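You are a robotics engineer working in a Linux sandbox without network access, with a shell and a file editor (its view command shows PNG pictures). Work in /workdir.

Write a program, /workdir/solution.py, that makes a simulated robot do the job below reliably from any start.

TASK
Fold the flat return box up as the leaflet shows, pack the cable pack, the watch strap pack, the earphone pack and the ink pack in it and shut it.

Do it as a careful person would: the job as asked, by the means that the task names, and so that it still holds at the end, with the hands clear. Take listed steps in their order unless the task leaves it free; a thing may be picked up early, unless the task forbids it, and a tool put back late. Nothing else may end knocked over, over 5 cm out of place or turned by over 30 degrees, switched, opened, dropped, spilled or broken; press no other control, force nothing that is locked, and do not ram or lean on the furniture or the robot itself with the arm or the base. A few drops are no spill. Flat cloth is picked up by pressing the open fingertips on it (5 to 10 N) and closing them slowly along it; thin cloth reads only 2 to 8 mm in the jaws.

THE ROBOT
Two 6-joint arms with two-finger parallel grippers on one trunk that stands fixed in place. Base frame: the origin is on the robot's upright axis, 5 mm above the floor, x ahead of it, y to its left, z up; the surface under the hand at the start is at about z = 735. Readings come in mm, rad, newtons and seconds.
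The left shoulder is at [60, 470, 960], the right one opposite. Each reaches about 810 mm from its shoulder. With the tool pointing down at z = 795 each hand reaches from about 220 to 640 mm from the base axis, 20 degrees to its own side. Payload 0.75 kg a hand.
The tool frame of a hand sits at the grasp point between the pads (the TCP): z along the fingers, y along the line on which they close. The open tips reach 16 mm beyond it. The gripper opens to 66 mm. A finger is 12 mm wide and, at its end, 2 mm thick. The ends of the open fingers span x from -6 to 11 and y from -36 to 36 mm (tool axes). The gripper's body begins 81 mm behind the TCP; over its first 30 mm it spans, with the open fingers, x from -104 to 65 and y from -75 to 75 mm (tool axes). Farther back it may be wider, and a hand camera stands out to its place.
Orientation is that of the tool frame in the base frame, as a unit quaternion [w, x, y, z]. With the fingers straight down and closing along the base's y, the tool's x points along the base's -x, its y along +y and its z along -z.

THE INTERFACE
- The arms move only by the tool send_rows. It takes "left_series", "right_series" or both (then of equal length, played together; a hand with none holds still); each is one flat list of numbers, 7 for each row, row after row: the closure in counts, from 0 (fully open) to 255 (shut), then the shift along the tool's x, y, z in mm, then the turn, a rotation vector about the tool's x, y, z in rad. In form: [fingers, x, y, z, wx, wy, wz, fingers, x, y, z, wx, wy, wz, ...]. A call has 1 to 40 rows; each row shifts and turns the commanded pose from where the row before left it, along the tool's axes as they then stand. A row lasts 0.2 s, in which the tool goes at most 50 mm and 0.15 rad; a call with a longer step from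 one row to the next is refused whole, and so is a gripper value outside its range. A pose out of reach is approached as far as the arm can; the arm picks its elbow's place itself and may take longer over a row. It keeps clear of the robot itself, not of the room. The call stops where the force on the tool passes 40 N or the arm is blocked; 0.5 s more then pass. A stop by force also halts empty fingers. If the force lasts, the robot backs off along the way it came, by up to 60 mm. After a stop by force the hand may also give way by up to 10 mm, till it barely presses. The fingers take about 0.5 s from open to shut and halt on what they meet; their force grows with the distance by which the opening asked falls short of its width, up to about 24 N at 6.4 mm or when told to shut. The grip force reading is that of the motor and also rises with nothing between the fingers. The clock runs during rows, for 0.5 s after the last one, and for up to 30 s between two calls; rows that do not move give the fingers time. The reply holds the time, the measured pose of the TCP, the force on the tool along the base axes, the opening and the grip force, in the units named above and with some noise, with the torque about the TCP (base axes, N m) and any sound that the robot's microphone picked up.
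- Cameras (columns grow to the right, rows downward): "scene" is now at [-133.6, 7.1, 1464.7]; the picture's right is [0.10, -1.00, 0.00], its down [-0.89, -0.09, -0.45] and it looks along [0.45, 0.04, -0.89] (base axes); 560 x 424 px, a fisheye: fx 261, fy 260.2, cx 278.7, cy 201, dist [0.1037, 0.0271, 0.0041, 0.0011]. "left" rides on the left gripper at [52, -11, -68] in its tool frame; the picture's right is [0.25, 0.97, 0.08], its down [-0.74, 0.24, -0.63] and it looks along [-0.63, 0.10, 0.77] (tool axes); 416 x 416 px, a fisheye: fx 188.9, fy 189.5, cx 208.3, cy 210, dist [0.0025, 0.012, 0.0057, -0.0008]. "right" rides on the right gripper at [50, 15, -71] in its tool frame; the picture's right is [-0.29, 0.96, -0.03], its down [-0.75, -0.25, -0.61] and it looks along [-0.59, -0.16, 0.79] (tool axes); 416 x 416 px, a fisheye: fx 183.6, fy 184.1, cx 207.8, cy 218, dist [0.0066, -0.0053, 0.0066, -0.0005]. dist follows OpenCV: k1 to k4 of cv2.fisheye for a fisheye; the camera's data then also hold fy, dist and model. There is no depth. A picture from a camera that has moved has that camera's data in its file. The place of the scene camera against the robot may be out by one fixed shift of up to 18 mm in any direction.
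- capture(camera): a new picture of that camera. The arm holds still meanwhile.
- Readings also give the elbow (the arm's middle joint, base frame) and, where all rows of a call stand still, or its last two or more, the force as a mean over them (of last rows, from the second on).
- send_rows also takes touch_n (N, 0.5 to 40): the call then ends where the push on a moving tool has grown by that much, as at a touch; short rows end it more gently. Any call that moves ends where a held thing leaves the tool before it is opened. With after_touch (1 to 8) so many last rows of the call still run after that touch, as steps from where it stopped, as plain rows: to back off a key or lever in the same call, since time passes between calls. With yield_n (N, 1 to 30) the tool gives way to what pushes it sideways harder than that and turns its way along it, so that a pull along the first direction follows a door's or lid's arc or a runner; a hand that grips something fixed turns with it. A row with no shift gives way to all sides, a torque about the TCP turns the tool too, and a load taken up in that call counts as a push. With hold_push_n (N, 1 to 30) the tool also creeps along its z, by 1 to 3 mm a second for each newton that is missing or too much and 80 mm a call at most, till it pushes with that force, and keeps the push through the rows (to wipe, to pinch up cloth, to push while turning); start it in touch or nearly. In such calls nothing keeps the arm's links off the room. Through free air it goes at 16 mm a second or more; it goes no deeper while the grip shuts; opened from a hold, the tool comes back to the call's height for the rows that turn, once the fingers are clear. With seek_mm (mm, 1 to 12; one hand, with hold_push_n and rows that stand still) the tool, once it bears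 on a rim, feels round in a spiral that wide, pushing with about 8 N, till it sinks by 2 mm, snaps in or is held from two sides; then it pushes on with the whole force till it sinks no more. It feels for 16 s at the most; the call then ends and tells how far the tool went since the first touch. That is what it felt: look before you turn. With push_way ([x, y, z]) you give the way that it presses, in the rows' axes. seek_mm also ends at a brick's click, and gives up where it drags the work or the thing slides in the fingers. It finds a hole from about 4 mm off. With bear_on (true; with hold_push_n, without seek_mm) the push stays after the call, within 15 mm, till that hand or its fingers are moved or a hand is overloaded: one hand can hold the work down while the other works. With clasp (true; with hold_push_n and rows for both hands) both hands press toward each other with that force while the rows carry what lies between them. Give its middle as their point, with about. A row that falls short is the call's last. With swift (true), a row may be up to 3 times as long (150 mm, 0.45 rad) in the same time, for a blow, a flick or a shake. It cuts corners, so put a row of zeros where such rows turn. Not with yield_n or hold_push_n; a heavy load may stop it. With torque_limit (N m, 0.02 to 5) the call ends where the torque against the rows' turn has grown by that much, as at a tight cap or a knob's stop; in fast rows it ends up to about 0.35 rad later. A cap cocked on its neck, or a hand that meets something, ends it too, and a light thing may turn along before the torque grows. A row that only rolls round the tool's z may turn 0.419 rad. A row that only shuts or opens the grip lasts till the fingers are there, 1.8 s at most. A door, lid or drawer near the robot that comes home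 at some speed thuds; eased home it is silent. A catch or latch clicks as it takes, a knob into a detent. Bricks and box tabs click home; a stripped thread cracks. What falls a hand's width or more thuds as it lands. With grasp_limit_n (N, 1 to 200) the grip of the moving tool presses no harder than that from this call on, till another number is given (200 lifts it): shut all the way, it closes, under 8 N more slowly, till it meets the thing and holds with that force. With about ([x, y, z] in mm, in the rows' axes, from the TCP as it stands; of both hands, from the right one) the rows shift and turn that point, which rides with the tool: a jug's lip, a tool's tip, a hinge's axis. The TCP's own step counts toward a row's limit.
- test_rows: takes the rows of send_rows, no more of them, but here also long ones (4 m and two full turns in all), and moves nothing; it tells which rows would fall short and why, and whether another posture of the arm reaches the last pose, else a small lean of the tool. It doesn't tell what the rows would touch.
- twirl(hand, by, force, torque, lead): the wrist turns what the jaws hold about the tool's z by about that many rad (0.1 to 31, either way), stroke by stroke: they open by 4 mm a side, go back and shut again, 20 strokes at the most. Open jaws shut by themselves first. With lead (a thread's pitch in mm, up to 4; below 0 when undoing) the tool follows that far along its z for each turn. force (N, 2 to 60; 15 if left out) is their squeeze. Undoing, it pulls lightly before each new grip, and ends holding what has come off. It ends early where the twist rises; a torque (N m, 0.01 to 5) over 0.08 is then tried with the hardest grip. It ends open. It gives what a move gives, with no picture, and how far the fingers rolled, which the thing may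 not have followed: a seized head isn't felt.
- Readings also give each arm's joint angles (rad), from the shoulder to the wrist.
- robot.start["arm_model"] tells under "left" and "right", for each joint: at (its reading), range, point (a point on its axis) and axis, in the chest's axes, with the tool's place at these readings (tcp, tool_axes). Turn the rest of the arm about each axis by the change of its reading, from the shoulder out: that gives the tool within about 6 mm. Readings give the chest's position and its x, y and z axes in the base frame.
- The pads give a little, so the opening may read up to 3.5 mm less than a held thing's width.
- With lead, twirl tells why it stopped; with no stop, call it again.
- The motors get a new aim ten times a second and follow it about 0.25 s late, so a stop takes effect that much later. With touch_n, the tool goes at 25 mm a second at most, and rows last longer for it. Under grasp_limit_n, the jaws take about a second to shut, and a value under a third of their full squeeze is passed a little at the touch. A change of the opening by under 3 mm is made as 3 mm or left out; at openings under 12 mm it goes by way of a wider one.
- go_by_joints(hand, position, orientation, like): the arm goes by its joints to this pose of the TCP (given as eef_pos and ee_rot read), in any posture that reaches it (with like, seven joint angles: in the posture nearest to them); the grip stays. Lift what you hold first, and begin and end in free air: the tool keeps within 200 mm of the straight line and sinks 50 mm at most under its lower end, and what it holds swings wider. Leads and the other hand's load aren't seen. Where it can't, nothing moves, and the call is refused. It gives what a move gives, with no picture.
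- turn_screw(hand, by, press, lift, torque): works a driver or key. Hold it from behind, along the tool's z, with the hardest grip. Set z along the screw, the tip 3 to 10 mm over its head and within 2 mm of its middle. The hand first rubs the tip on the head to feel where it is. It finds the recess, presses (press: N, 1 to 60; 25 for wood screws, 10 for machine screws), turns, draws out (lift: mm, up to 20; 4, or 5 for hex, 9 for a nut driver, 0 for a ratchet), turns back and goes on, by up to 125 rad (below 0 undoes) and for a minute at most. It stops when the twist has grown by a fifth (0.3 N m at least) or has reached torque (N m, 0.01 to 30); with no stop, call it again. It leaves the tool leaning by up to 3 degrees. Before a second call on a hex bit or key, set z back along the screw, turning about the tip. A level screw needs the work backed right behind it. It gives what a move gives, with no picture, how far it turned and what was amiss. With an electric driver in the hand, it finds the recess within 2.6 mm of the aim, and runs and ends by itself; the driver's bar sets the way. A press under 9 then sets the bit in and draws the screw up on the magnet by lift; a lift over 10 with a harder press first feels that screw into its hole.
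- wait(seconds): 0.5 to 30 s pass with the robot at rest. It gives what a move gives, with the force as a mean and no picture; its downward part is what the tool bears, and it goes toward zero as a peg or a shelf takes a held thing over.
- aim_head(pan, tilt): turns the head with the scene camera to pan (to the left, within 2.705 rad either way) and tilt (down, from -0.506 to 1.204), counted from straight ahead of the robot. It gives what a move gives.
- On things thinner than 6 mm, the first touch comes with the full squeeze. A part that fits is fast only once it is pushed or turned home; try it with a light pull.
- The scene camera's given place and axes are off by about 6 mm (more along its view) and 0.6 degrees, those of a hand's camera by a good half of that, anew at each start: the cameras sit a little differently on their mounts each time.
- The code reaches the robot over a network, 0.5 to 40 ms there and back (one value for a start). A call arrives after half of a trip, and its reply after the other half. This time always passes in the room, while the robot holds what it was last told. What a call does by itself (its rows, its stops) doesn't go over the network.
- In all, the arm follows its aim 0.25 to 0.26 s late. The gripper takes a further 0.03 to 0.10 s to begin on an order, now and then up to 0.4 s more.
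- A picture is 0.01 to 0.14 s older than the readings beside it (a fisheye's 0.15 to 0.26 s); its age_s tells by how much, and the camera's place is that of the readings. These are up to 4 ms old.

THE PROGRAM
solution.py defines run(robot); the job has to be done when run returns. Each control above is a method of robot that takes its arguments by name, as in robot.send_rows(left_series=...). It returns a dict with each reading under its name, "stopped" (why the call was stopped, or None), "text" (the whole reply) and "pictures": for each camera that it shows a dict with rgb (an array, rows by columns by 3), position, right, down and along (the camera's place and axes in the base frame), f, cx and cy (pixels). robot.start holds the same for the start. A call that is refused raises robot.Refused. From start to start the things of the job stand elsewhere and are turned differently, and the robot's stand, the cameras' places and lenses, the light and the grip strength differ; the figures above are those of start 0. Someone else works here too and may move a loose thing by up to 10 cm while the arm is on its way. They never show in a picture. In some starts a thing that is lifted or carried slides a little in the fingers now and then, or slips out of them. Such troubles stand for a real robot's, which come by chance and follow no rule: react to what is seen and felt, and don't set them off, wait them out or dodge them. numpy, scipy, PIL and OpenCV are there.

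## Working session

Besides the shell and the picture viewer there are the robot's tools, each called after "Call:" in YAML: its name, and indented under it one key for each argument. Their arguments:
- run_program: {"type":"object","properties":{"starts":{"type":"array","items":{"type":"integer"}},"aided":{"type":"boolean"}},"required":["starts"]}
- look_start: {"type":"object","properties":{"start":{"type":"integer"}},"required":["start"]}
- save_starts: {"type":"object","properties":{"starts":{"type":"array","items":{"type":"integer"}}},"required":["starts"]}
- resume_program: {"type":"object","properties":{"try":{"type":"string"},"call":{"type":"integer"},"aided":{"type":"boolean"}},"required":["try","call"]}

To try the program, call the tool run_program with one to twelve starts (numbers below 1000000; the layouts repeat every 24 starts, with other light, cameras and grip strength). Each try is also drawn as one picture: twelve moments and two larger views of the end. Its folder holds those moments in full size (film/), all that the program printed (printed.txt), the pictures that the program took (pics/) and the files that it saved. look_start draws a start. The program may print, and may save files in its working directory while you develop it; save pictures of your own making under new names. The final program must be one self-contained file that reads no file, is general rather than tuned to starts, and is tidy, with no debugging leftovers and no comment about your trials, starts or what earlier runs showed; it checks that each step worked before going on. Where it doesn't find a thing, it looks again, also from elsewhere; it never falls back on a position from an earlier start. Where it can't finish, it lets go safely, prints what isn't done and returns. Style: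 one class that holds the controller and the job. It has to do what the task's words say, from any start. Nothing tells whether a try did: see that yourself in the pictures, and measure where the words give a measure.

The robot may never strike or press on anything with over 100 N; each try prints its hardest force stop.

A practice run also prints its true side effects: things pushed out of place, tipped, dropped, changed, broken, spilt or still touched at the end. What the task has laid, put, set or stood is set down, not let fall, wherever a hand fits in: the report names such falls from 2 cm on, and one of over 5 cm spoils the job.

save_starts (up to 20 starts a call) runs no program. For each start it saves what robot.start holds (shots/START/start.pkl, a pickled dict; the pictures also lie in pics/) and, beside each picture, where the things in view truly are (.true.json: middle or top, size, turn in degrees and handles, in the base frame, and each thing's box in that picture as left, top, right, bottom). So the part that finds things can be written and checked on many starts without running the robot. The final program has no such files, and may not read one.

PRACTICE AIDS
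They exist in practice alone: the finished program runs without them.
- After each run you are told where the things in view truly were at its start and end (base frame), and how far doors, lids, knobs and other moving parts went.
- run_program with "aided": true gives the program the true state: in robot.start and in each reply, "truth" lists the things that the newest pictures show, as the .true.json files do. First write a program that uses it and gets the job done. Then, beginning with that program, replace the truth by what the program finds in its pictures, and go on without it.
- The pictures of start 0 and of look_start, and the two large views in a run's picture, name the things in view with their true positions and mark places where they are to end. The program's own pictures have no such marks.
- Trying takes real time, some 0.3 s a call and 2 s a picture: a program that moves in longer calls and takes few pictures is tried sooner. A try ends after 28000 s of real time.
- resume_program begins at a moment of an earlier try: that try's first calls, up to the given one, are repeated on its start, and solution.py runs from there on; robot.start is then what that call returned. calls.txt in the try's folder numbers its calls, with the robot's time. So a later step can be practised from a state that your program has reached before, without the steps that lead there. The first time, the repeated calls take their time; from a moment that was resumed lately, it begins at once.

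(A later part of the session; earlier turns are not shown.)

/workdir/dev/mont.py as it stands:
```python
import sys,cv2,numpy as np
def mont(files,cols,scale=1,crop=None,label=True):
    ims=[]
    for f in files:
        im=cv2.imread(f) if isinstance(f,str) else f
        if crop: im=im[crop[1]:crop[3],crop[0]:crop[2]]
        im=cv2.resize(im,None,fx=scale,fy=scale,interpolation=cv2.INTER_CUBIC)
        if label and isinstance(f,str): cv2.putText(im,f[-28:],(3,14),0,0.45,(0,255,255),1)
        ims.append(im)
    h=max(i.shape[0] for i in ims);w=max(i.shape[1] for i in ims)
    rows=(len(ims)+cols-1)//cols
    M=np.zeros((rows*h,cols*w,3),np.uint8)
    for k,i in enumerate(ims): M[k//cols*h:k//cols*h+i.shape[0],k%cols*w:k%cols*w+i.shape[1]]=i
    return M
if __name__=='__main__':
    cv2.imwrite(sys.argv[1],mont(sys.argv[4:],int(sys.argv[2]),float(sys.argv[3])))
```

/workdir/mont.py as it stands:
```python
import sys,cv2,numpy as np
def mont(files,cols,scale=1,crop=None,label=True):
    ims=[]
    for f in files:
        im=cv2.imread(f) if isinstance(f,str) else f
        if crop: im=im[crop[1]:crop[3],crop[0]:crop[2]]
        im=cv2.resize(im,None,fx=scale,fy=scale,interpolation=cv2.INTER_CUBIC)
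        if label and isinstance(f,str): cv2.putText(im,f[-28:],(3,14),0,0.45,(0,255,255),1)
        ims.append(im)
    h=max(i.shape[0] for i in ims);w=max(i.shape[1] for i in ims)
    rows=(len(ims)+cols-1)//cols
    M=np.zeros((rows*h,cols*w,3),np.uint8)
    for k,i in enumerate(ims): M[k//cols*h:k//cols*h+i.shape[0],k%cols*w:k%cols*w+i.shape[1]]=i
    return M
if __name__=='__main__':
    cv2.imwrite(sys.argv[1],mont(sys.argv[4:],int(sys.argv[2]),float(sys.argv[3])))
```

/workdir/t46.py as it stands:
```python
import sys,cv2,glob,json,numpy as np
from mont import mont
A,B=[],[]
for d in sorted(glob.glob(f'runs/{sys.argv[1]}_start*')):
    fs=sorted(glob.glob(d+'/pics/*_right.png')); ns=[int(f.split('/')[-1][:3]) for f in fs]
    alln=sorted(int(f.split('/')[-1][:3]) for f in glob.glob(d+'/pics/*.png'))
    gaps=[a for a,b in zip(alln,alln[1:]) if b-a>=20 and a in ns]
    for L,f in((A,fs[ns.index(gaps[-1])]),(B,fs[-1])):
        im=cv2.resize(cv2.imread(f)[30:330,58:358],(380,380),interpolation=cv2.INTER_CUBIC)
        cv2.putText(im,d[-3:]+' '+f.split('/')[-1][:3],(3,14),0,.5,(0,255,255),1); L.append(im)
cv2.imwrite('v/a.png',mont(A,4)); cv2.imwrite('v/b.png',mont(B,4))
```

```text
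truly, at the end (base frame, mm): flat return box middle [439.0, -314.0, 732.0], turned -123.0 degrees; cable pack middle [478.0, -302.0, 743.0], turned -31.0 degrees; flat return box inside top [440.0, -315.0, 734.0], turned -123.0 degrees; ink pack middle [440.0, -266.0, 743.0], turned 149.0 degrees; flat return box right lid wing middle [399.0, -385.0, 761.0], turned to 92.4 degrees (shut 90.0, open 0.0); flat return box right side middle [392.0, -387.0, 755.0], turned to 89.9 degrees (shut 90.0, open 0.0); flat return box lid middle [445.0, -318.0, 778.0], turned to 92.2 degrees (shut 90.0, open 0.0); flat return box wall top middle [383.0, -279.0, 777.0], turned to 88.9 degrees (shut 90.0, open 0.0); flat return box lid flap middle [390.0, -283.0, 761.0], turned to 86.9 degrees (shut 90.0, open 0.0); flat return box inner wall middle [386.0, -281.0, 755.0], turned to 90.5 degrees (shut 90.0, open 0.0); flat return box back wall middle [498.0, -352.0, 755.0], turned to 87.1 degrees (shut 90.0, open 0.0); flat return box front wall middle [380.0, -277.0, 755.0], turned to 89.4 degrees (shut 90.0, open 0.0); flat return box left back ear middle [527.0, -298.0, 755.0], turned to 89.3 degrees (shut 90.0, open 0.0); flat return box left lid wing middle [486.0, -248.0, 761.0], turned to 93.6 degrees (shut 90.0, open 0.0); flat return box left side middle [485.0, -241.0, 755.0], turned to 89.5 degrees (shut 90.0, open 0.0); goods tray middle [393.0, -16.0, 737.0], turned -14.0 degrees
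truly, parts that move: flat return box right front ear turns from 90 (shut) to 0 (open) degrees: -0 at the start, -27.8 to 153 on the way, 89.6 at the end; flat return box front wall turns from 90 (shut) to 0 (open) degrees: -0 at the start, -0.1 to 90.6 on the way, 89.4 at the end; flat return box wall top turns from 90 (shut) to 0 (open) degrees: -0 at the start, -0 to 90 on the way, 88.9 at the end; flat return box right side turns from 90 (shut) to 0 (open) degrees: 0 at the start, 0 to 148.2 on the way, 89.9 at the end; flat return box inner wall turns from 90 (shut) to 0 (open) degrees: 0 at the start, -0.1 to 128 on the way, 90.5 at the end; flat return box left front ear turns from 90 (shut) to 0 (open) degrees: -0 at the start, -32.9 to 152.9 on the way, 89.6 at the end; flat return box right back ear turns from 90 (shut) to 0 (open) degrees: 0 at the start, -28.1 to 152.1 on the way, 89.4 at the end; flat return box back wall turns from 90 (shut) to 0 (open) degrees: -0 at the start, -1.3 to 90.6 on the way, 87.1 at the end
The box is folded, packed and shut.

start 309: the program ran to its end; ended at 1219 s after 582 calls; force stops 0; side effects: none; picture: runs/175_start309/film.png
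truly, at the start (base frame, mm): flat return box middle [418.0, -274.0, 743.0], turned 161.0 degrees; cable pack middle [472.0, 74.0, 755.0], turned -81.0 degrees; flat return box inside top [418.0, -276.0, 745.0], turned 161.0 degrees; watch strap pack middle [464.0, -9.0, 754.0], turned 164.0 degrees; earphone pack middle [342.0, 79.0, 755.0], turned 80.0 degrees; ink pack middle [369.0, 12.0, 754.0], turned -174.0 degrees; goods tray middle [417.0, 41.0, 747.0], turned -89.0 degrees; flat return box left back ear middle [491.0, -396.0, 743.0], turned to 0.0 degrees (shut 90.0, open 0.0); flat return box back wall middle [388.0, -361.0, 743.0], turned to -0.0 degrees (shut 90.0, open 0.0); flat return box left lid wing middle [452.0, -478.0, 743.0], turned to 0.0 degrees (shut 90.0, open 0.0); flat return box left side middle [521.0, -310.0, 743.0], turned to 0.0 degrees (shut 90.0, open 0.0); flat return box lid middle [359.0, -443.0, 743.0], turned to 0.0 degrees (shut 90.0, open 0.0); flat return box right front ear middle [346.0, -149.0, 743.0], turned to -0.0 degrees (shut 90.0, open 0.0); flat return box right back ear middle [285.0, -325.0, 743.0], turned to 0.0 degrees (shut 90.0, open 0.0); flat return box lid flap middle [333.0, -520.0, 743.0], turned to 0.0 degrees (shut 90.0, open 0.0); flat return box right lid wing middle [265.0, -413.0, 743.0], turned to 0.0 degrees (shut 90.0, open 0.0)
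truly, at the end (base frame, mm): flat return box middle [426.0, -306.0, 743.0], turned -123.0 degrees; cable pack middle [463.0, -296.0, 754.0], turned -32.0 degrees; flat return box inside top [428.0, -307.0, 745.0], turned -123.0 degrees; earphone pack middle [427.0, -353.0, 754.0], turned 146.0 degrees; ink pack middle [428.0, -257.0, 754.0], turned -33.0 degrees; flat return box right lid wing middle [387.0, -377.0, 770.0], turned to 92.3 degrees (shut 90.0, open 0.0); flat return box right side middle [380.0, -379.0, 766.0], turned to 89.4 degrees (shut 90.0, open 0.0); flat return box right back ear middle [449.0, -393.0, 766.0], turned to 89.4 degrees (shut 90.0, open 0.0); flat return box lid middle [432.0, -310.0, 787.0], turned to 93.9 degrees (shut 90.0, open 0.0); flat return box wall top middle [371.0, -270.0, 788.0], turned to 91.8 degrees (shut 90.0, open 0.0); flat return box back wall middle [486.0, -344.0, 766.0], turned to 87.3 degrees (shut 90.0, open 0.0); flat return box lid flap middle [378.0, -275.0, 767.0], turned to 84.7 degrees (shut 90.0, open 0.0); flat return box inner wall middle [374.0, -272.0, 766.0], turned to 88.2 degrees (shut 90.0, open 0.0); flat return box front wall middle [368.0, -268.0, 766.0], turned to 89.4 degrees (shut 90.0, open 0.0); flat return box left back ear middle [515.0, -290.0, 766.0], turned to 89.4 degrees (shut 90.0, open 0.0); flat return box left lid wing middle [474.0, -240.0, 770.0], turned to 91.4 degrees (shut 90.0, open 0.0)
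truly, parts that move: flat return box left back ear turns from 90 (shut) to 0 (open) degrees: 0 at the start, -32.2 to 153.7 on the way, 89.4 at the end; flat return box back wall turns from 90 (shut) to 0 (open) degrees: -0 at the start, -0.9 to 90.6 on the way, 87.3 at the end; flat return box left lid wing turns from 90 (shut) to 0 (open) degrees: 0 at the start, 0 to 170.8 on the way, 91.4 at the end; flat return box left side turns from 90 (shut) to 0 (open) degrees: 0 at the start, 0 to 149.2 on the way, 90.1 at the end; flat return box lid turns from 90 (shut) to 0 (open) degrees: 0 at the start, -2.5 to 94 on the way, 93.9 at the end; flat return box right front ear turns from 90 (shut) to 0 (open) degrees: -0 at the start, -27.8 to 153.1 on the way, 89.6 at the end; flat return box right back ear turns from 90 (shut) to 0 (open) degrees: 0 at the start, -27.8 to 153.1 on the way, 89.4 at the end; flat return box lid flap turns from 90 (shut) to 0 (open) degrees: 0 at the start, -7 to 114.1 on the way, 84.7 at the end
The box is folded, packed and shut.

start 310: the program ran to its end; ended at 1206 s after 584 calls; force stops 0; side effects: none; picture: runs/175_start310/film.png
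truly, at the start (base frame, mm): flat return box middle [407.0, -302.0, 734.0], turned -66.0 degrees; cable pack middle [433.0, 28.0, 746.0], turned 129.0 degrees; flat return box inside top [408.0, -302.0, 736.0], turned -66.0 degrees; watch strap pack middle [437.0, -52.0, 745.0], turned 100.0 degrees; earphone pack middle [305.0, 40.0, 746.0], turned -170.0 degrees; ink pack middle [308.0, -36.0, 746.0], turned 85.0 degrees; goods tray middle [368.0, -8.0, 739.0], turned -90.0 degrees; flat return box left side middle [363.0, -202.0, 734.0], turned to 0.0 degrees (shut 90.0, open 0.0); flat return box left front ear middle [277.0, -240.0, 734.0], turned to -0.0 degrees (shut 90.0, open 0.0); flat return box left back ear middle [447.0, -166.0, 734.0], turned to 0.0 degrees (shut 90.0, open 0.0); flat return box front wall middle [323.0, -339.0, 734.0], turned to -0.0 degrees (shut 90.0, open 0.0); flat return box wall top middle [299.0, -349.0, 734.0], turned to -0.0 degrees (shut 90.0, open 0.0); flat return box back wall middle [491.0, -266.0, 734.0], turned to -0.0 degrees (shut 90.0, open 0.0); flat return box inner wall middle [276.0, -360.0, 734.0], turned to 0.0 degrees (shut 90.0, open 0.0); flat return box left lid wing middle [533.0, -139.0, 734.0], turned to 0.0 degrees (shut 90.0, open 0.0); flat return box right side middle [450.0, -402.0, 734.0], turned to 0.0 degrees (shut 90.0, open 0.0)
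truly, at the end (base frame, mm): flat return box middle [427.0, -291.0, 734.0], turned -123.0 degrees; cable pack middle [471.0, -271.0, 745.0], turned 150.0 degrees; flat return box inside top [428.0, -292.0, 736.0], turned -123.0 degrees; watch strap pack middle [388.0, -305.0, 744.0], turned 146.0 degrees; ink pack middle [428.0, -238.0, 746.0], turned 150.0 degrees; flat return box right lid wing middle [387.0, -362.0, 763.0], turned to 94.0 degrees (shut 90.0, open 0.0); flat return box right side middle [380.0, -364.0, 757.0], turned to 89.7 degrees (shut 90.0, open 0.0); flat return box lid middle [433.0, -295.0, 780.0], turned to 92.4 degrees (shut 90.0, open 0.0); flat return box wall top middle [371.0, -256.0, 779.0], turned to 89.3 degrees (shut 90.0, open 0.0); flat return box lid flap middle [378.0, -260.0, 762.0], turned to 85.7 degrees (shut 90.0, open 0.0); flat return box inner wall middle [374.0, -258.0, 757.0], turned to 91.2 degrees (shut 90.0, open 0.0); flat return box front wall middle [368.0, -254.0, 757.0], turned to 89.4 degrees (shut 90.0, open 0.0); flat return box left side middle [473.0, -219.0, 757.0], turned to 90.0 degrees (shut 90.0, open 0.0); goods tray middle [368.0, 1.0, 739.0], turned -89.0 degrees; red t-shirt middle [622.0, 237.0, 770.0], its own corners (two of the hem, then the upper outer ends) [[554.0, 240.0, 738.0], [615.0, 236.0, 738.0], [660.0, 148.0, 739.0], [563.0, 296.0, 738.0]], the middle of its top edge [725.0, 217.0, 738.0], 19% lying open; returns basket middle [631.0, 228.0, 765.0], turned -88.0 degrees
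truly, parts that move: flat return box left side turns from 90 (shut) to 0 (open) degrees: 0 at the start, 0 to 147.2 on the way, 90 at the end; flat return box left front ear turns from 90 (shut) to 0 (open) degrees: -0 at the start, -26 to 153.1 on the way, 89.6 at the end; flat return box left back ear turns from 90 (shut) to 0 (open) degrees: 0 at the start, -26.5 to 153.6 on the way, 89.4 at the end; flat return box front wall turns from 90 (shut) to 0 (open) degrees: -0 at the start, -0.1 to 90.7 on the way, 89.4 at the end; flat return box wall top turns from 90 (shut) to 0 (open) degrees: -0 at the start, -1.9 to 89.5 on the way, 89.3 at the end; flat return box back wall turns from 90 (shut) to 0 (open) degrees: -0 at the start, -1.6 to 90.6 on the way, 87.2 at the end; flat return box inner wall turns from 90 (shut) to 0 (open) degrees: 0 at the start, -0.2 to 128 on the way, 91.2 at the end; flat return box left lid wing turns from 90 (shut) to 0 (open) degrees: 0 at the start, 0 to 172 on the way, 91.9 at the end
right side: it slipped from the fingers
earphone pack: it slipped from the fingers
The box is folded, packed and shut.

start 311: the program ran to its end; ended at 1190 s after 569 calls; force stops 0; side effects: none; picture: runs/175_start311/film.png
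truly, at the start (base frame, mm): flat return box middle [487.0, -244.0, 747.0], turned -121.0 degrees; cable pack middle [463.0, 113.0, 758.0], turned -91.0 degrees; flat return box inside top [489.0, -245.0, 748.0], turned -121.0 degrees; watch strap pack middle [491.0, 43.0, 758.0], turned 2.0 degrees; earphone pack middle [346.0, 125.0, 759.0], turned -72.0 degrees; ink pack middle [347.0, 35.0, 758.0], turned 109.0 degrees; flat return box inner wall middle [365.0, -170.0, 747.0], turned to 0.0 degrees (shut 90.0, open 0.0); flat return box wall top middle [386.0, -183.0, 747.0], turned to -0.0 degrees (shut 90.0, open 0.0); flat return box front wall middle [408.0, -197.0, 747.0], turned to -0.0 degrees (shut 90.0, open 0.0); flat return box right front ear middle [350.0, -289.0, 747.0], turned to -0.0 degrees (shut 90.0, open 0.0); goods tray middle [419.0, 83.0, 751.0], turned -91.0 degrees; flat return box left front ear middle [463.0, -102.0, 747.0], turned to -0.0 degrees (shut 90.0, open 0.0); flat return box right side middle [431.0, -338.0, 747.0], turned to 0.0 degrees (shut 90.0, open 0.0); flat return box left side middle [543.0, -151.0, 747.0], turned to 0.0 degrees (shut 90.0, open 0.0); flat return box back wall middle [566.0, -291.0, 747.0], turned to -0.0 degrees (shut 90.0, open 0.0); flat return box right back ear middle [509.0, -384.0, 747.0], turned to 0.0 degrees (shut 90.0, open 0.0)
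truly, at the end (base frame, mm): flat return box middle [432.0, -300.0, 747.0], turned -123.0 degrees; cable pack middle [477.0, -285.0, 758.0], turned -30.0 degrees; flat return box inside top [433.0, -300.0, 748.0], turned -123.0 degrees; earphone pack middle [431.0, -355.0, 759.0], turned -36.0 degrees; ink pack middle [433.0, -244.0, 758.0], turned 150.0 degrees; flat return box right lid wing middle [391.0, -370.0, 776.0], turned to 92.2 degrees (shut 90.0, open 0.0); flat return box right side middle [385.0, -372.0, 770.0], turned to 89.3 degrees (shut 90.0, open 0.0); flat return box right back ear middle [454.0, -387.0, 770.0], turned to 89.3 degrees (shut 90.0, open 0.0); flat return box lid middle [438.0, -303.0, 793.0], turned to 92.3 degrees (shut 90.0, open 0.0); flat return box wall top middle [376.0, -264.0, 792.0], turned to 89.0 degrees (shut 90.0, open 0.0); flat return box lid flap middle [383.0, -268.0, 775.0], turned to 85.8 degrees (shut 90.0, open 0.0); flat return box back wall middle [491.0, -338.0, 770.0], turned to 87.1 degrees (shut 90.0, open 0.0); flat return box inner wall middle [379.0, -265.0, 770.0], turned to 91.5 degrees (shut 90.0, open 0.0); flat return box front wall middle [374.0, -262.0, 770.0], turned to 89.4 degrees (shut 90.0, open 0.0); goods tray middle [411.0, 84.0, 751.0], turned -91.0 degrees; flat return box left back ear middle [521.0, -284.0, 770.0], turned to 89.3 degrees (shut 90.0, open 0.0)
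truly, parts that move: flat return box inner wall turns from 90 (shut) to 0 (open) degrees: 0 at the start, -0.2 to 128.2 on the way, 91.5 at the end; flat return box wall top turns from 90 (shut) to 0 (open) degrees: -0 at the start, -0 to 89.3 on the way, 89 at the end; flat return box front wall turns from 90 (shut) to 0 (open) degrees: -0 at the start, -0.1 to 90.6 on the way, 89.4 at the end; flat return box right front ear turns from 90 (shut) to 0 (open) degrees: -0 at the start, -27.9 to 153.4 on the way, 89.6 at the end; flat return box left front ear turns from 90 (shut) to 0 (open) degrees: -0 at the start, -26.7 to 151.8 on the way, 89.6 at the end; flat return box right side turns from 90 (shut) to 0 (open) degrees: 0 at the start, 0 to 146.4 on the way, 89.3 at the end; flat return box left side turns from 90 (shut) to 0 (open) degrees: 0 at the start, 0 to 145.6 on the way, 89.2 at the end; flat return box back wall turns from 90 (shut) to 0 (open) degrees: -0 at the start, -0.9 to 90.6 on the way, 87.1 at the end
The box is folded, packed and shut.

start 312: the program ran to its end; ended at 1142 s after 537 calls; force stops 0; side effects: none; picture: runs/175_start312/film.png
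truly, at the start (base frame, mm): flat return box middle [328.0, -184.0, 737.0], turned -73.0 degrees; cable pack middle [410.0, 170.0, 748.0], turned -80.0 degrees; flat return box inside top [330.0, -183.0, 738.0], turned -73.0 degrees; watch strap pack middle [404.0, 101.0, 747.0], turned -84.0 degrees; earphone pack middle [311.0, 173.0, 749.0], turned -91.0 degrees; ink pack middle [325.0, 89.0, 749.0], turned 40.0 degrees; flat return box left side middle [297.0, -79.0, 737.0], turned to 0.0 degrees (shut 90.0, open 0.0); flat return box front wall middle [241.0, -210.0, 737.0], turned to -0.0 degrees (shut 90.0, open 0.0); flat return box back wall middle [416.0, -157.0, 737.0], turned to -0.0 degrees (shut 90.0, open 0.0); goods tray middle [362.0, 147.0, 741.0], turned -86.0 degrees; flat return box wall top middle [216.0, -218.0, 737.0], turned to -0.0 degrees (shut 90.0, open 0.0); flat return box left front ear middle [207.0, -107.0, 737.0], turned to -0.0 degrees (shut 90.0, open 0.0); flat return box left back ear middle [384.0, -53.0, 737.0], turned to 0.0 degrees (shut 90.0, open 0.0); flat return box right side middle [360.0, -288.0, 737.0], turned to 0.0 degrees (shut 90.0, open 0.0); flat return box inner wall middle [192.0, -225.0, 737.0], turned to 0.0 degrees (shut 90.0, open 0.0); flat return box right front ear middle [270.0, -315.0, 737.0], turned to -0.0 degrees (shut 90.0, open 0.0)
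truly, at the end (base frame, mm): flat return box middle [423.0, -301.0, 737.0], turned -123.0 degrees; flat return box inside top [424.0, -302.0, 738.0], turned -123.0 degrees; earphone pack middle [420.0, -355.0, 748.0], turned -35.0 degrees; ink pack middle [424.0, -250.0, 748.0], turned 149.0 degrees; flat return box right lid wing middle [382.0, -372.0, 765.0], turned to 92.1 degrees (shut 90.0, open 0.0); flat return box right side middle [375.0, -374.0, 760.0], turned to 89.5 degrees (shut 90.0, open 0.0); flat return box lid middle [429.0, -305.0, 782.0], turned to 92.7 degrees (shut 90.0, open 0.0); goods tray middle [362.0, 148.0, 741.0], turned -86.0 degrees; flat return box wall top middle [368.0, -265.0, 782.0], turned to 89.2 degrees (shut 90.0, open 0.0); flat return box back wall middle [482.0, -340.0, 760.0], turned to 87.2 degrees (shut 90.0, open 0.0); flat return box lid flap middle [374.0, -269.0, 764.0], turned to 85.3 degrees (shut 90.0, open 0.0); flat return box inner wall middle [370.0, -267.0, 760.0], turned to 91.3 degrees (shut 90.0, open 0.0); flat return box front wall middle [365.0, -263.0, 760.0], turned to 89.4 degrees (shut 90.0, open 0.0); flat return box left back ear middle [512.0, -286.0, 760.0], turned to 89.3 degrees (shut 90.0, open 0.0); flat return box left lid wing middle [471.0, -236.0, 765.0], turned to 93.5 degrees (shut 90.0, open 0.0); flat return box left side middle [470.0, -229.0, 760.0], turned to 89.2 degrees (shut 90.0, open 0.0)
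truly, parts that move: flat return box left side turns from 90 (shut) to 0 (open) degrees: 0 at the start, 0 to 146.7 on the way, 89.2 at the end; flat return box front wall turns from 90 (shut) to 0 (open) degrees: -0 at the start, -0.1 to 90.7 on the way, 89.4 at the end; flat return box back wall turns from 90 (shut) to 0 (open) degrees: -0 at the start, -1.4 to 90.6 on the way, 87.2 at the end; flat return box wall top turns from 90 (shut) to 0 (open) degrees: -0 at the start, -0 to 89.2 on the way, 89.2 at the end; flat return box left front ear turns from 90 (shut) to 0 (open) degrees: -0 at the start, -28.2 to 152.3 on the way, 89.6 at the end; flat return box left back ear turns from 90 (shut) to 0 (open) degrees: 0 at the start, -28.1 to 153.6 on the way, 89.3 at the end; flat return box right side turns from 90 (shut) to 0 (open) degrees: 0 at the start, 0 to 146.6 on the way, 89.5 at the end; flat return box inner wall turns from 90 (shut) to 0 (open) degrees: 0 at the start, -0.2 to 127 on the way, 91.3 at the end
The box is folded, packed and shut.

start 313: the program ran to its end; ended at 1197 s after 587 calls; force stops 0; side effects: none; picture: runs/175_start313/film.png
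truly, at the start (base frame, mm): flat return box middle [343.0, -191.0, 744.0], turned -106.0 degrees; cable pack middle [370.0, 57.0, 756.0], turned -146.0 degrees; flat return box inside top [345.0, -192.0, 745.0], turned -106.0 degrees; watch strap pack middle [375.0, 141.0, 756.0], turned -53.0 degrees; earphone pack middle [481.0, 36.0, 756.0], turned -149.0 degrees; ink pack middle [484.0, 135.0, 756.0], turned -168.0 degrees; flat return box left side middle [373.0, -86.0, 744.0], turned to 0.0 degrees (shut 90.0, open 0.0); flat return box left front ear middle [282.0, -61.0, 744.0], turned to -0.0 degrees (shut 90.0, open 0.0); flat return box front wall middle [255.0, -166.0, 744.0], turned to -0.0 degrees (shut 90.0, open 0.0); flat return box wall top middle [230.0, -159.0, 744.0], turned to -0.0 degrees (shut 90.0, open 0.0); flat return box inner wall middle [205.0, -153.0, 744.0], turned to -0.0 degrees (shut 90.0, open 0.0); flat return box left back ear middle [460.0, -111.0, 744.0], turned to 0.0 degrees (shut 90.0, open 0.0); flat return box back wall middle [431.0, -216.0, 744.0], turned to -0.0 degrees (shut 90.0, open 0.0); goods tray middle [422.0, 88.0, 748.0], turned 82.0 degrees; flat return box right side middle [314.0, -296.0, 744.0], turned to 0.0 degrees (shut 90.0, open 0.0); flat return box right front ear middle [223.0, -271.0, 744.0], turned to -0.0 degrees (shut 90.0, open 0.0)
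truly, at the end (base frame, mm): cable pack middle [475.0, -288.0, 755.0], turned -31.0 degrees; flat return box inside top [433.0, -302.0, 745.0], turned -123.0 degrees; earphone pack middle [429.0, -350.0, 755.0], turned -34.0 degrees; ink pack middle [433.0, -247.0, 755.0], turned -30.0 degrees; flat return box right lid wing middle [392.0, -372.0, 772.0], turned to 92.1 degrees (shut 90.0, open 0.0); flat return box right side middle [385.0, -375.0, 767.0], turned to 89.2 degrees (shut 90.0, open 0.0); flat return box right back ear middle [455.0, -389.0, 767.0], turned to 89.3 degrees (shut 90.0, open 0.0); flat return box lid middle [438.0, -305.0, 789.0], turned to 93.0 degrees (shut 90.0, open 0.0); flat return box wall top middle [376.0, -266.0, 789.0], turned to 89.7 degrees (shut 90.0, open 0.0); flat return box lid flap middle [383.0, -270.0, 770.0], turned to 86.0 degrees (shut 90.0, open 0.0); flat return box back wall middle [491.0, -339.0, 767.0], turned to 87.2 degrees (shut 90.0, open 0.0); flat return box inner wall middle [379.0, -268.0, 767.0], turned to 90.0 degrees (shut 90.0, open 0.0); flat return box front wall middle [374.0, -264.0, 767.0], turned to 89.4 degrees (shut 90.0, open 0.0); goods tray middle [412.0, 87.0, 748.0], turned 81.0 degrees; flat return box left back ear middle [521.0, -285.0, 767.0], turned to 89.3 degrees (shut 90.0, open 0.0); flat return box left lid wing middle [480.0, -234.0, 772.0], turned to 88.1 degrees (shut 90.0, open 0.0)
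truly, parts that move: flat return box left side turns from 90 (shut) to 0 (open) degrees: 0 at the start, 0 to 147.5 on the way, 89.2 at the end; flat return box left front ear turns from 90 (shut) to 0 (open) degrees: -0 at the start, -27 to 152.6 on the way, 89.6 at the end; flat return box front wall turns from 90 (shut) to 0 (open) degrees: -0 at the start, -0.1 to 90.6 on the way, 89.4 at the end; flat return box wall top turns from 90 (shut) to 0 (open) degrees: -0 at the start, -2.1 to 90.6 on the way, 89.7 at the end; flat return box inner wall turns from 90 (shut) to 0 (open) degrees: -0 at the start, -0.2 to 128.3 on the way, 90 at the end; flat return box left back ear turns from 90 (shut) to 0 (open) degrees: 0 at the start, -27.5 to 153.2 on the way, 89.3 at the end; flat return box back wall turns from 90 (shut) to 0 (open) degrees: -0 at the start, -0.7 to 90.6 on the way, 87.2 at the end; flat return box right side turns from 90 (shut) to 0 (open) degrees: 0 at the start, 0 to 147.1 on the way, 89.2 at the end
The box is folded, packed and shut.

start 314: the program ran to its end; ended at 1157 s after 559 calls; force stops 0; side effects: none; picture: runs/175_start314/film.png
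truly, at the start (base frame, mm): flat return box middle [451.0, -268.0, 745.0], turned -133.0 degrees; cable pack middle [393.0, -22.0, 756.0], turned -171.0 degrees; flat return box inside top [452.0, -269.0, 747.0], turned -133.0 degrees; watch strap pack middle [329.0, 12.0, 756.0], turned 2.0 degrees; earphone pack middle [486.0, 44.0, 758.0], turned 75.0 degrees; ink pack middle [422.0, 102.0, 757.0], turned 129.0 degrees; goods tray middle [404.0, 31.0, 750.0], turned 125.0 degrees; flat return box front wall middle [383.0, -206.0, 745.0], turned to -0.0 degrees (shut 90.0, open 0.0); flat return box wall top middle [364.0, -189.0, 745.0], turned to -0.0 degrees (shut 90.0, open 0.0); flat return box right front ear middle [308.0, -285.0, 745.0], turned to -0.0 degrees (shut 90.0, open 0.0); flat return box inner wall middle [346.0, -171.0, 745.0], turned to 0.0 degrees (shut 90.0, open 0.0); flat return box right side middle [377.0, -349.0, 745.0], turned to 0.0 degrees (shut 90.0, open 0.0); flat return box left front ear middle [455.0, -124.0, 745.0], turned to -0.0 degrees (shut 90.0, open 0.0); flat return box left side middle [525.0, -188.0, 745.0], turned to 0.0 degrees (shut 90.0, open 0.0); flat return box back wall middle [519.0, -330.0, 745.0], turned to -0.0 degrees (shut 90.0, open 0.0); flat return box right back ear middle [445.0, -410.0, 745.0], turned to 0.0 degrees (shut 90.0, open 0.0)
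truly, at the end (base frame, mm): flat return box inside top [441.0, -287.0, 747.0], turned -123.0 degrees; ink pack middle [440.0, -231.0, 756.0], turned 150.0 degrees; flat return box right lid wing middle [399.0, -357.0, 774.0], turned to 92.6 degrees (shut 90.0, open 0.0); flat return box right side middle [392.0, -359.0, 768.0], turned to 89.4 degrees (shut 90.0, open 0.0); flat return box lid middle [445.0, -290.0, 791.0], turned to 92.7 degrees (shut 90.0, open 0.0); flat return box wall top middle [384.0, -250.0, 791.0], turned to 90.4 degrees (shut 90.0, open 0.0); flat return box lid flap middle [390.0, -255.0, 773.0], turned to 86.4 degrees (shut 90.0, open 0.0); flat return box inner wall middle [387.0, -252.0, 768.0], turned to 89.1 degrees (shut 90.0, open 0.0); flat return box front wall middle [381.0, -249.0, 768.0], turned to 89.4 degrees (shut 90.0, open 0.0); goods tray middle [410.0, 35.0, 750.0], turned 126.0 degrees; flat return box left side middle [486.0, -213.0, 768.0], turned to 89.4 degrees (shut 90.0, open 0.0); red t-shirt middle [664.0, 283.0, 781.0], its own corners (two of the hem, then the upper outer ends) [[596.0, 290.0, 750.0], [657.0, 284.0, 750.0], [697.0, 193.0, 750.0], [607.0, 346.0, 749.0]], the middle of its top edge [766.0, 259.0, 750.0], 19% lying open; returns basket middle [672.0, 275.0, 778.0], turned -90.0 degrees
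truly, parts that move: flat return box front wall turns from 90 (shut) to 0 (open) degrees: -0 at the start, -0.2 to 90.7 on the way, 89.4 at the end; flat return box wall top turns from 90 (shut) to 0 (open) degrees: -0 at the start, -1.9 to 91.5 on the way, 90.4 at the end; flat return box right front ear turns from 90 (shut) to 0 (open) degrees: -0 at the start, -21.2 to 153.1 on the way, 89.6 at the end; flat return box inner wall turns from 90 (shut) to 0 (open) degrees: 0 at the start, 0 to 127.9 on the way, 89.1 at the end; flat return box right side turns from 90 (shut) to 0 (open) degrees: 0 at the start, 0 to 145.4 on the way, 89.4 at the end; flat return box left front ear turns from 90 (shut) to 0 (open) degrees: -0 at the start, -22.7 to 153.1 on the way, 89.6 at the end; flat return box left side turns from 90 (shut) to 0 (open) degrees: 0 at the start, 0 to 146 on the way, 89.4 at the end; flat return box back wall turns from 90 (shut) to 0 (open) degrees: -0 at the start, -0.7 to 90.6 on the way, 87.2 at the end
The box is folded, packed and shut.
```

```bash
cd /workdir && python3 t46.py 175 && md5sum solution.py
```

```text
f5dc37b7b70bd8970433d6206e4106f7  solution.py
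```

View /workdir/v/a.png

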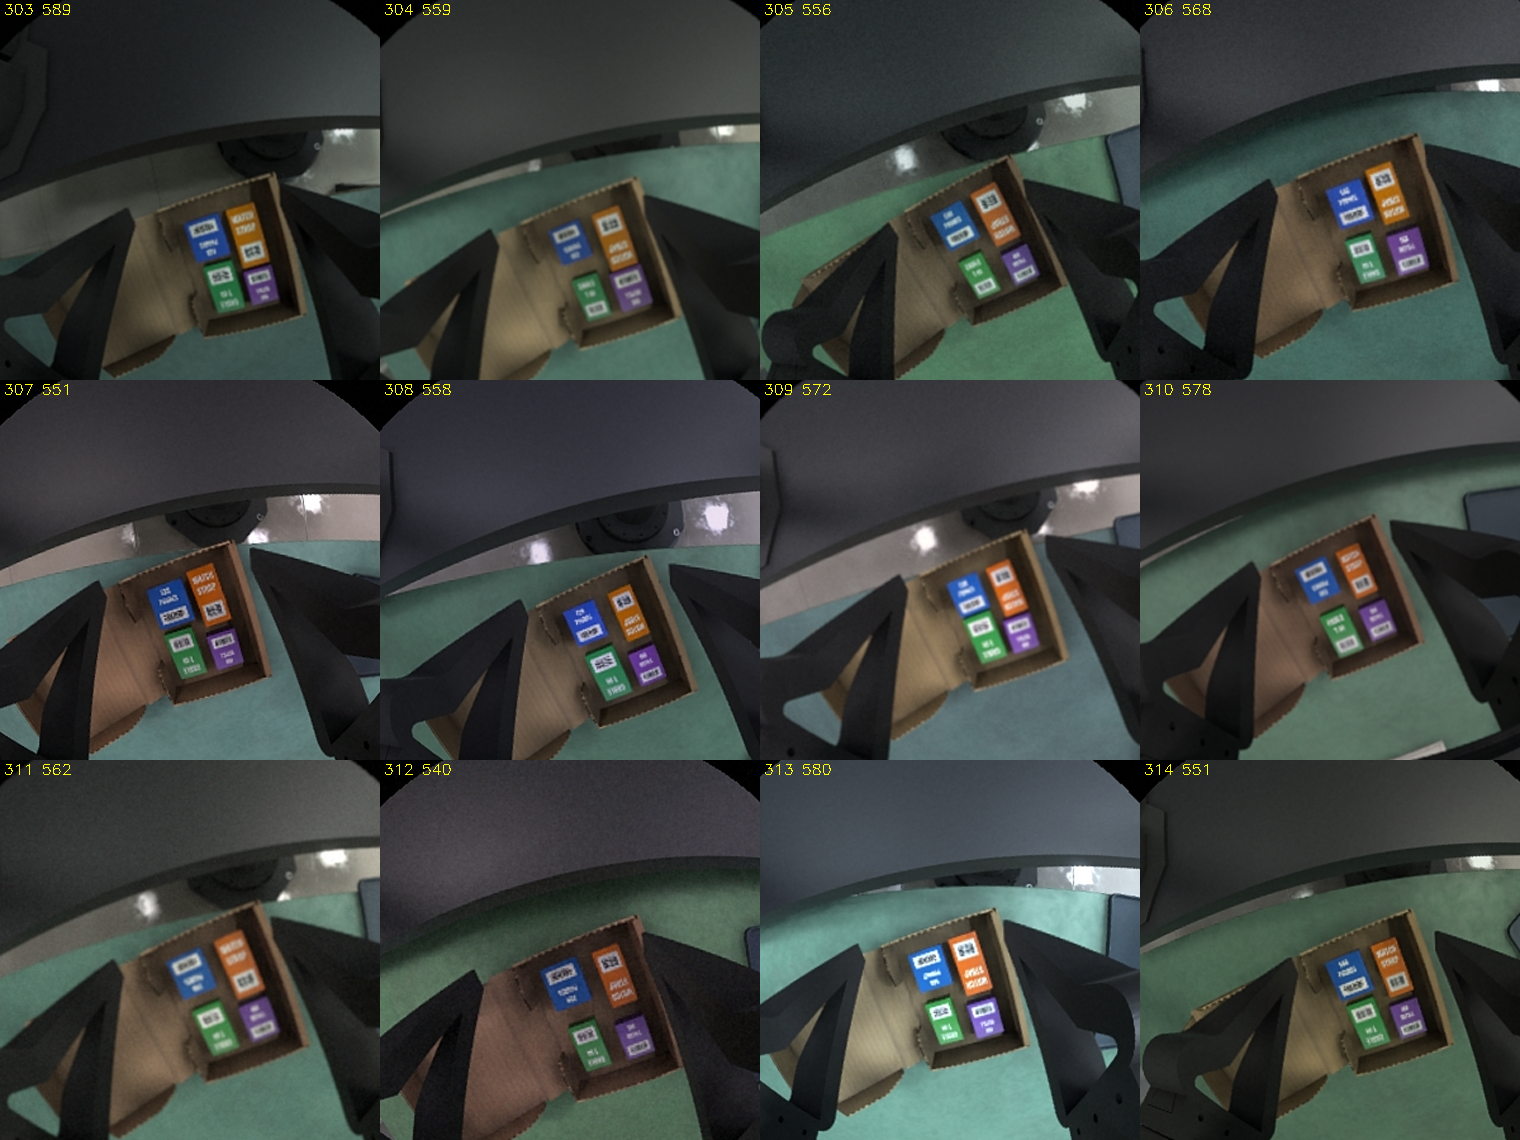

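View /workdir/v/b.png

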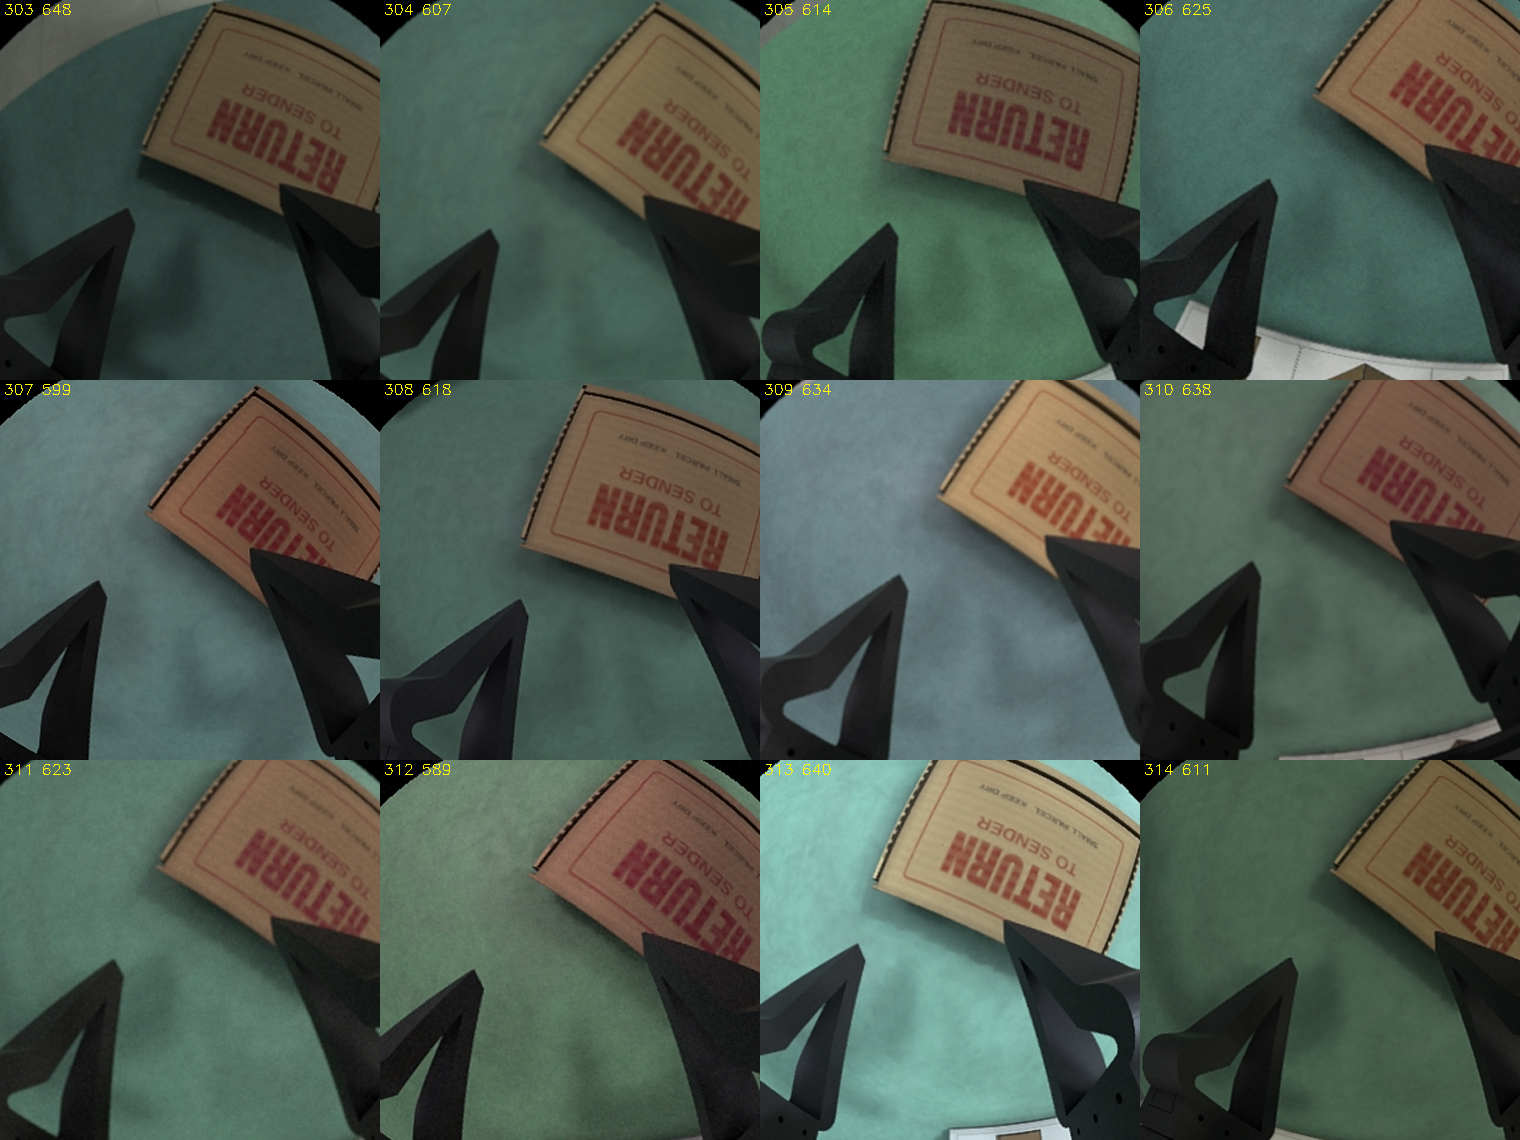

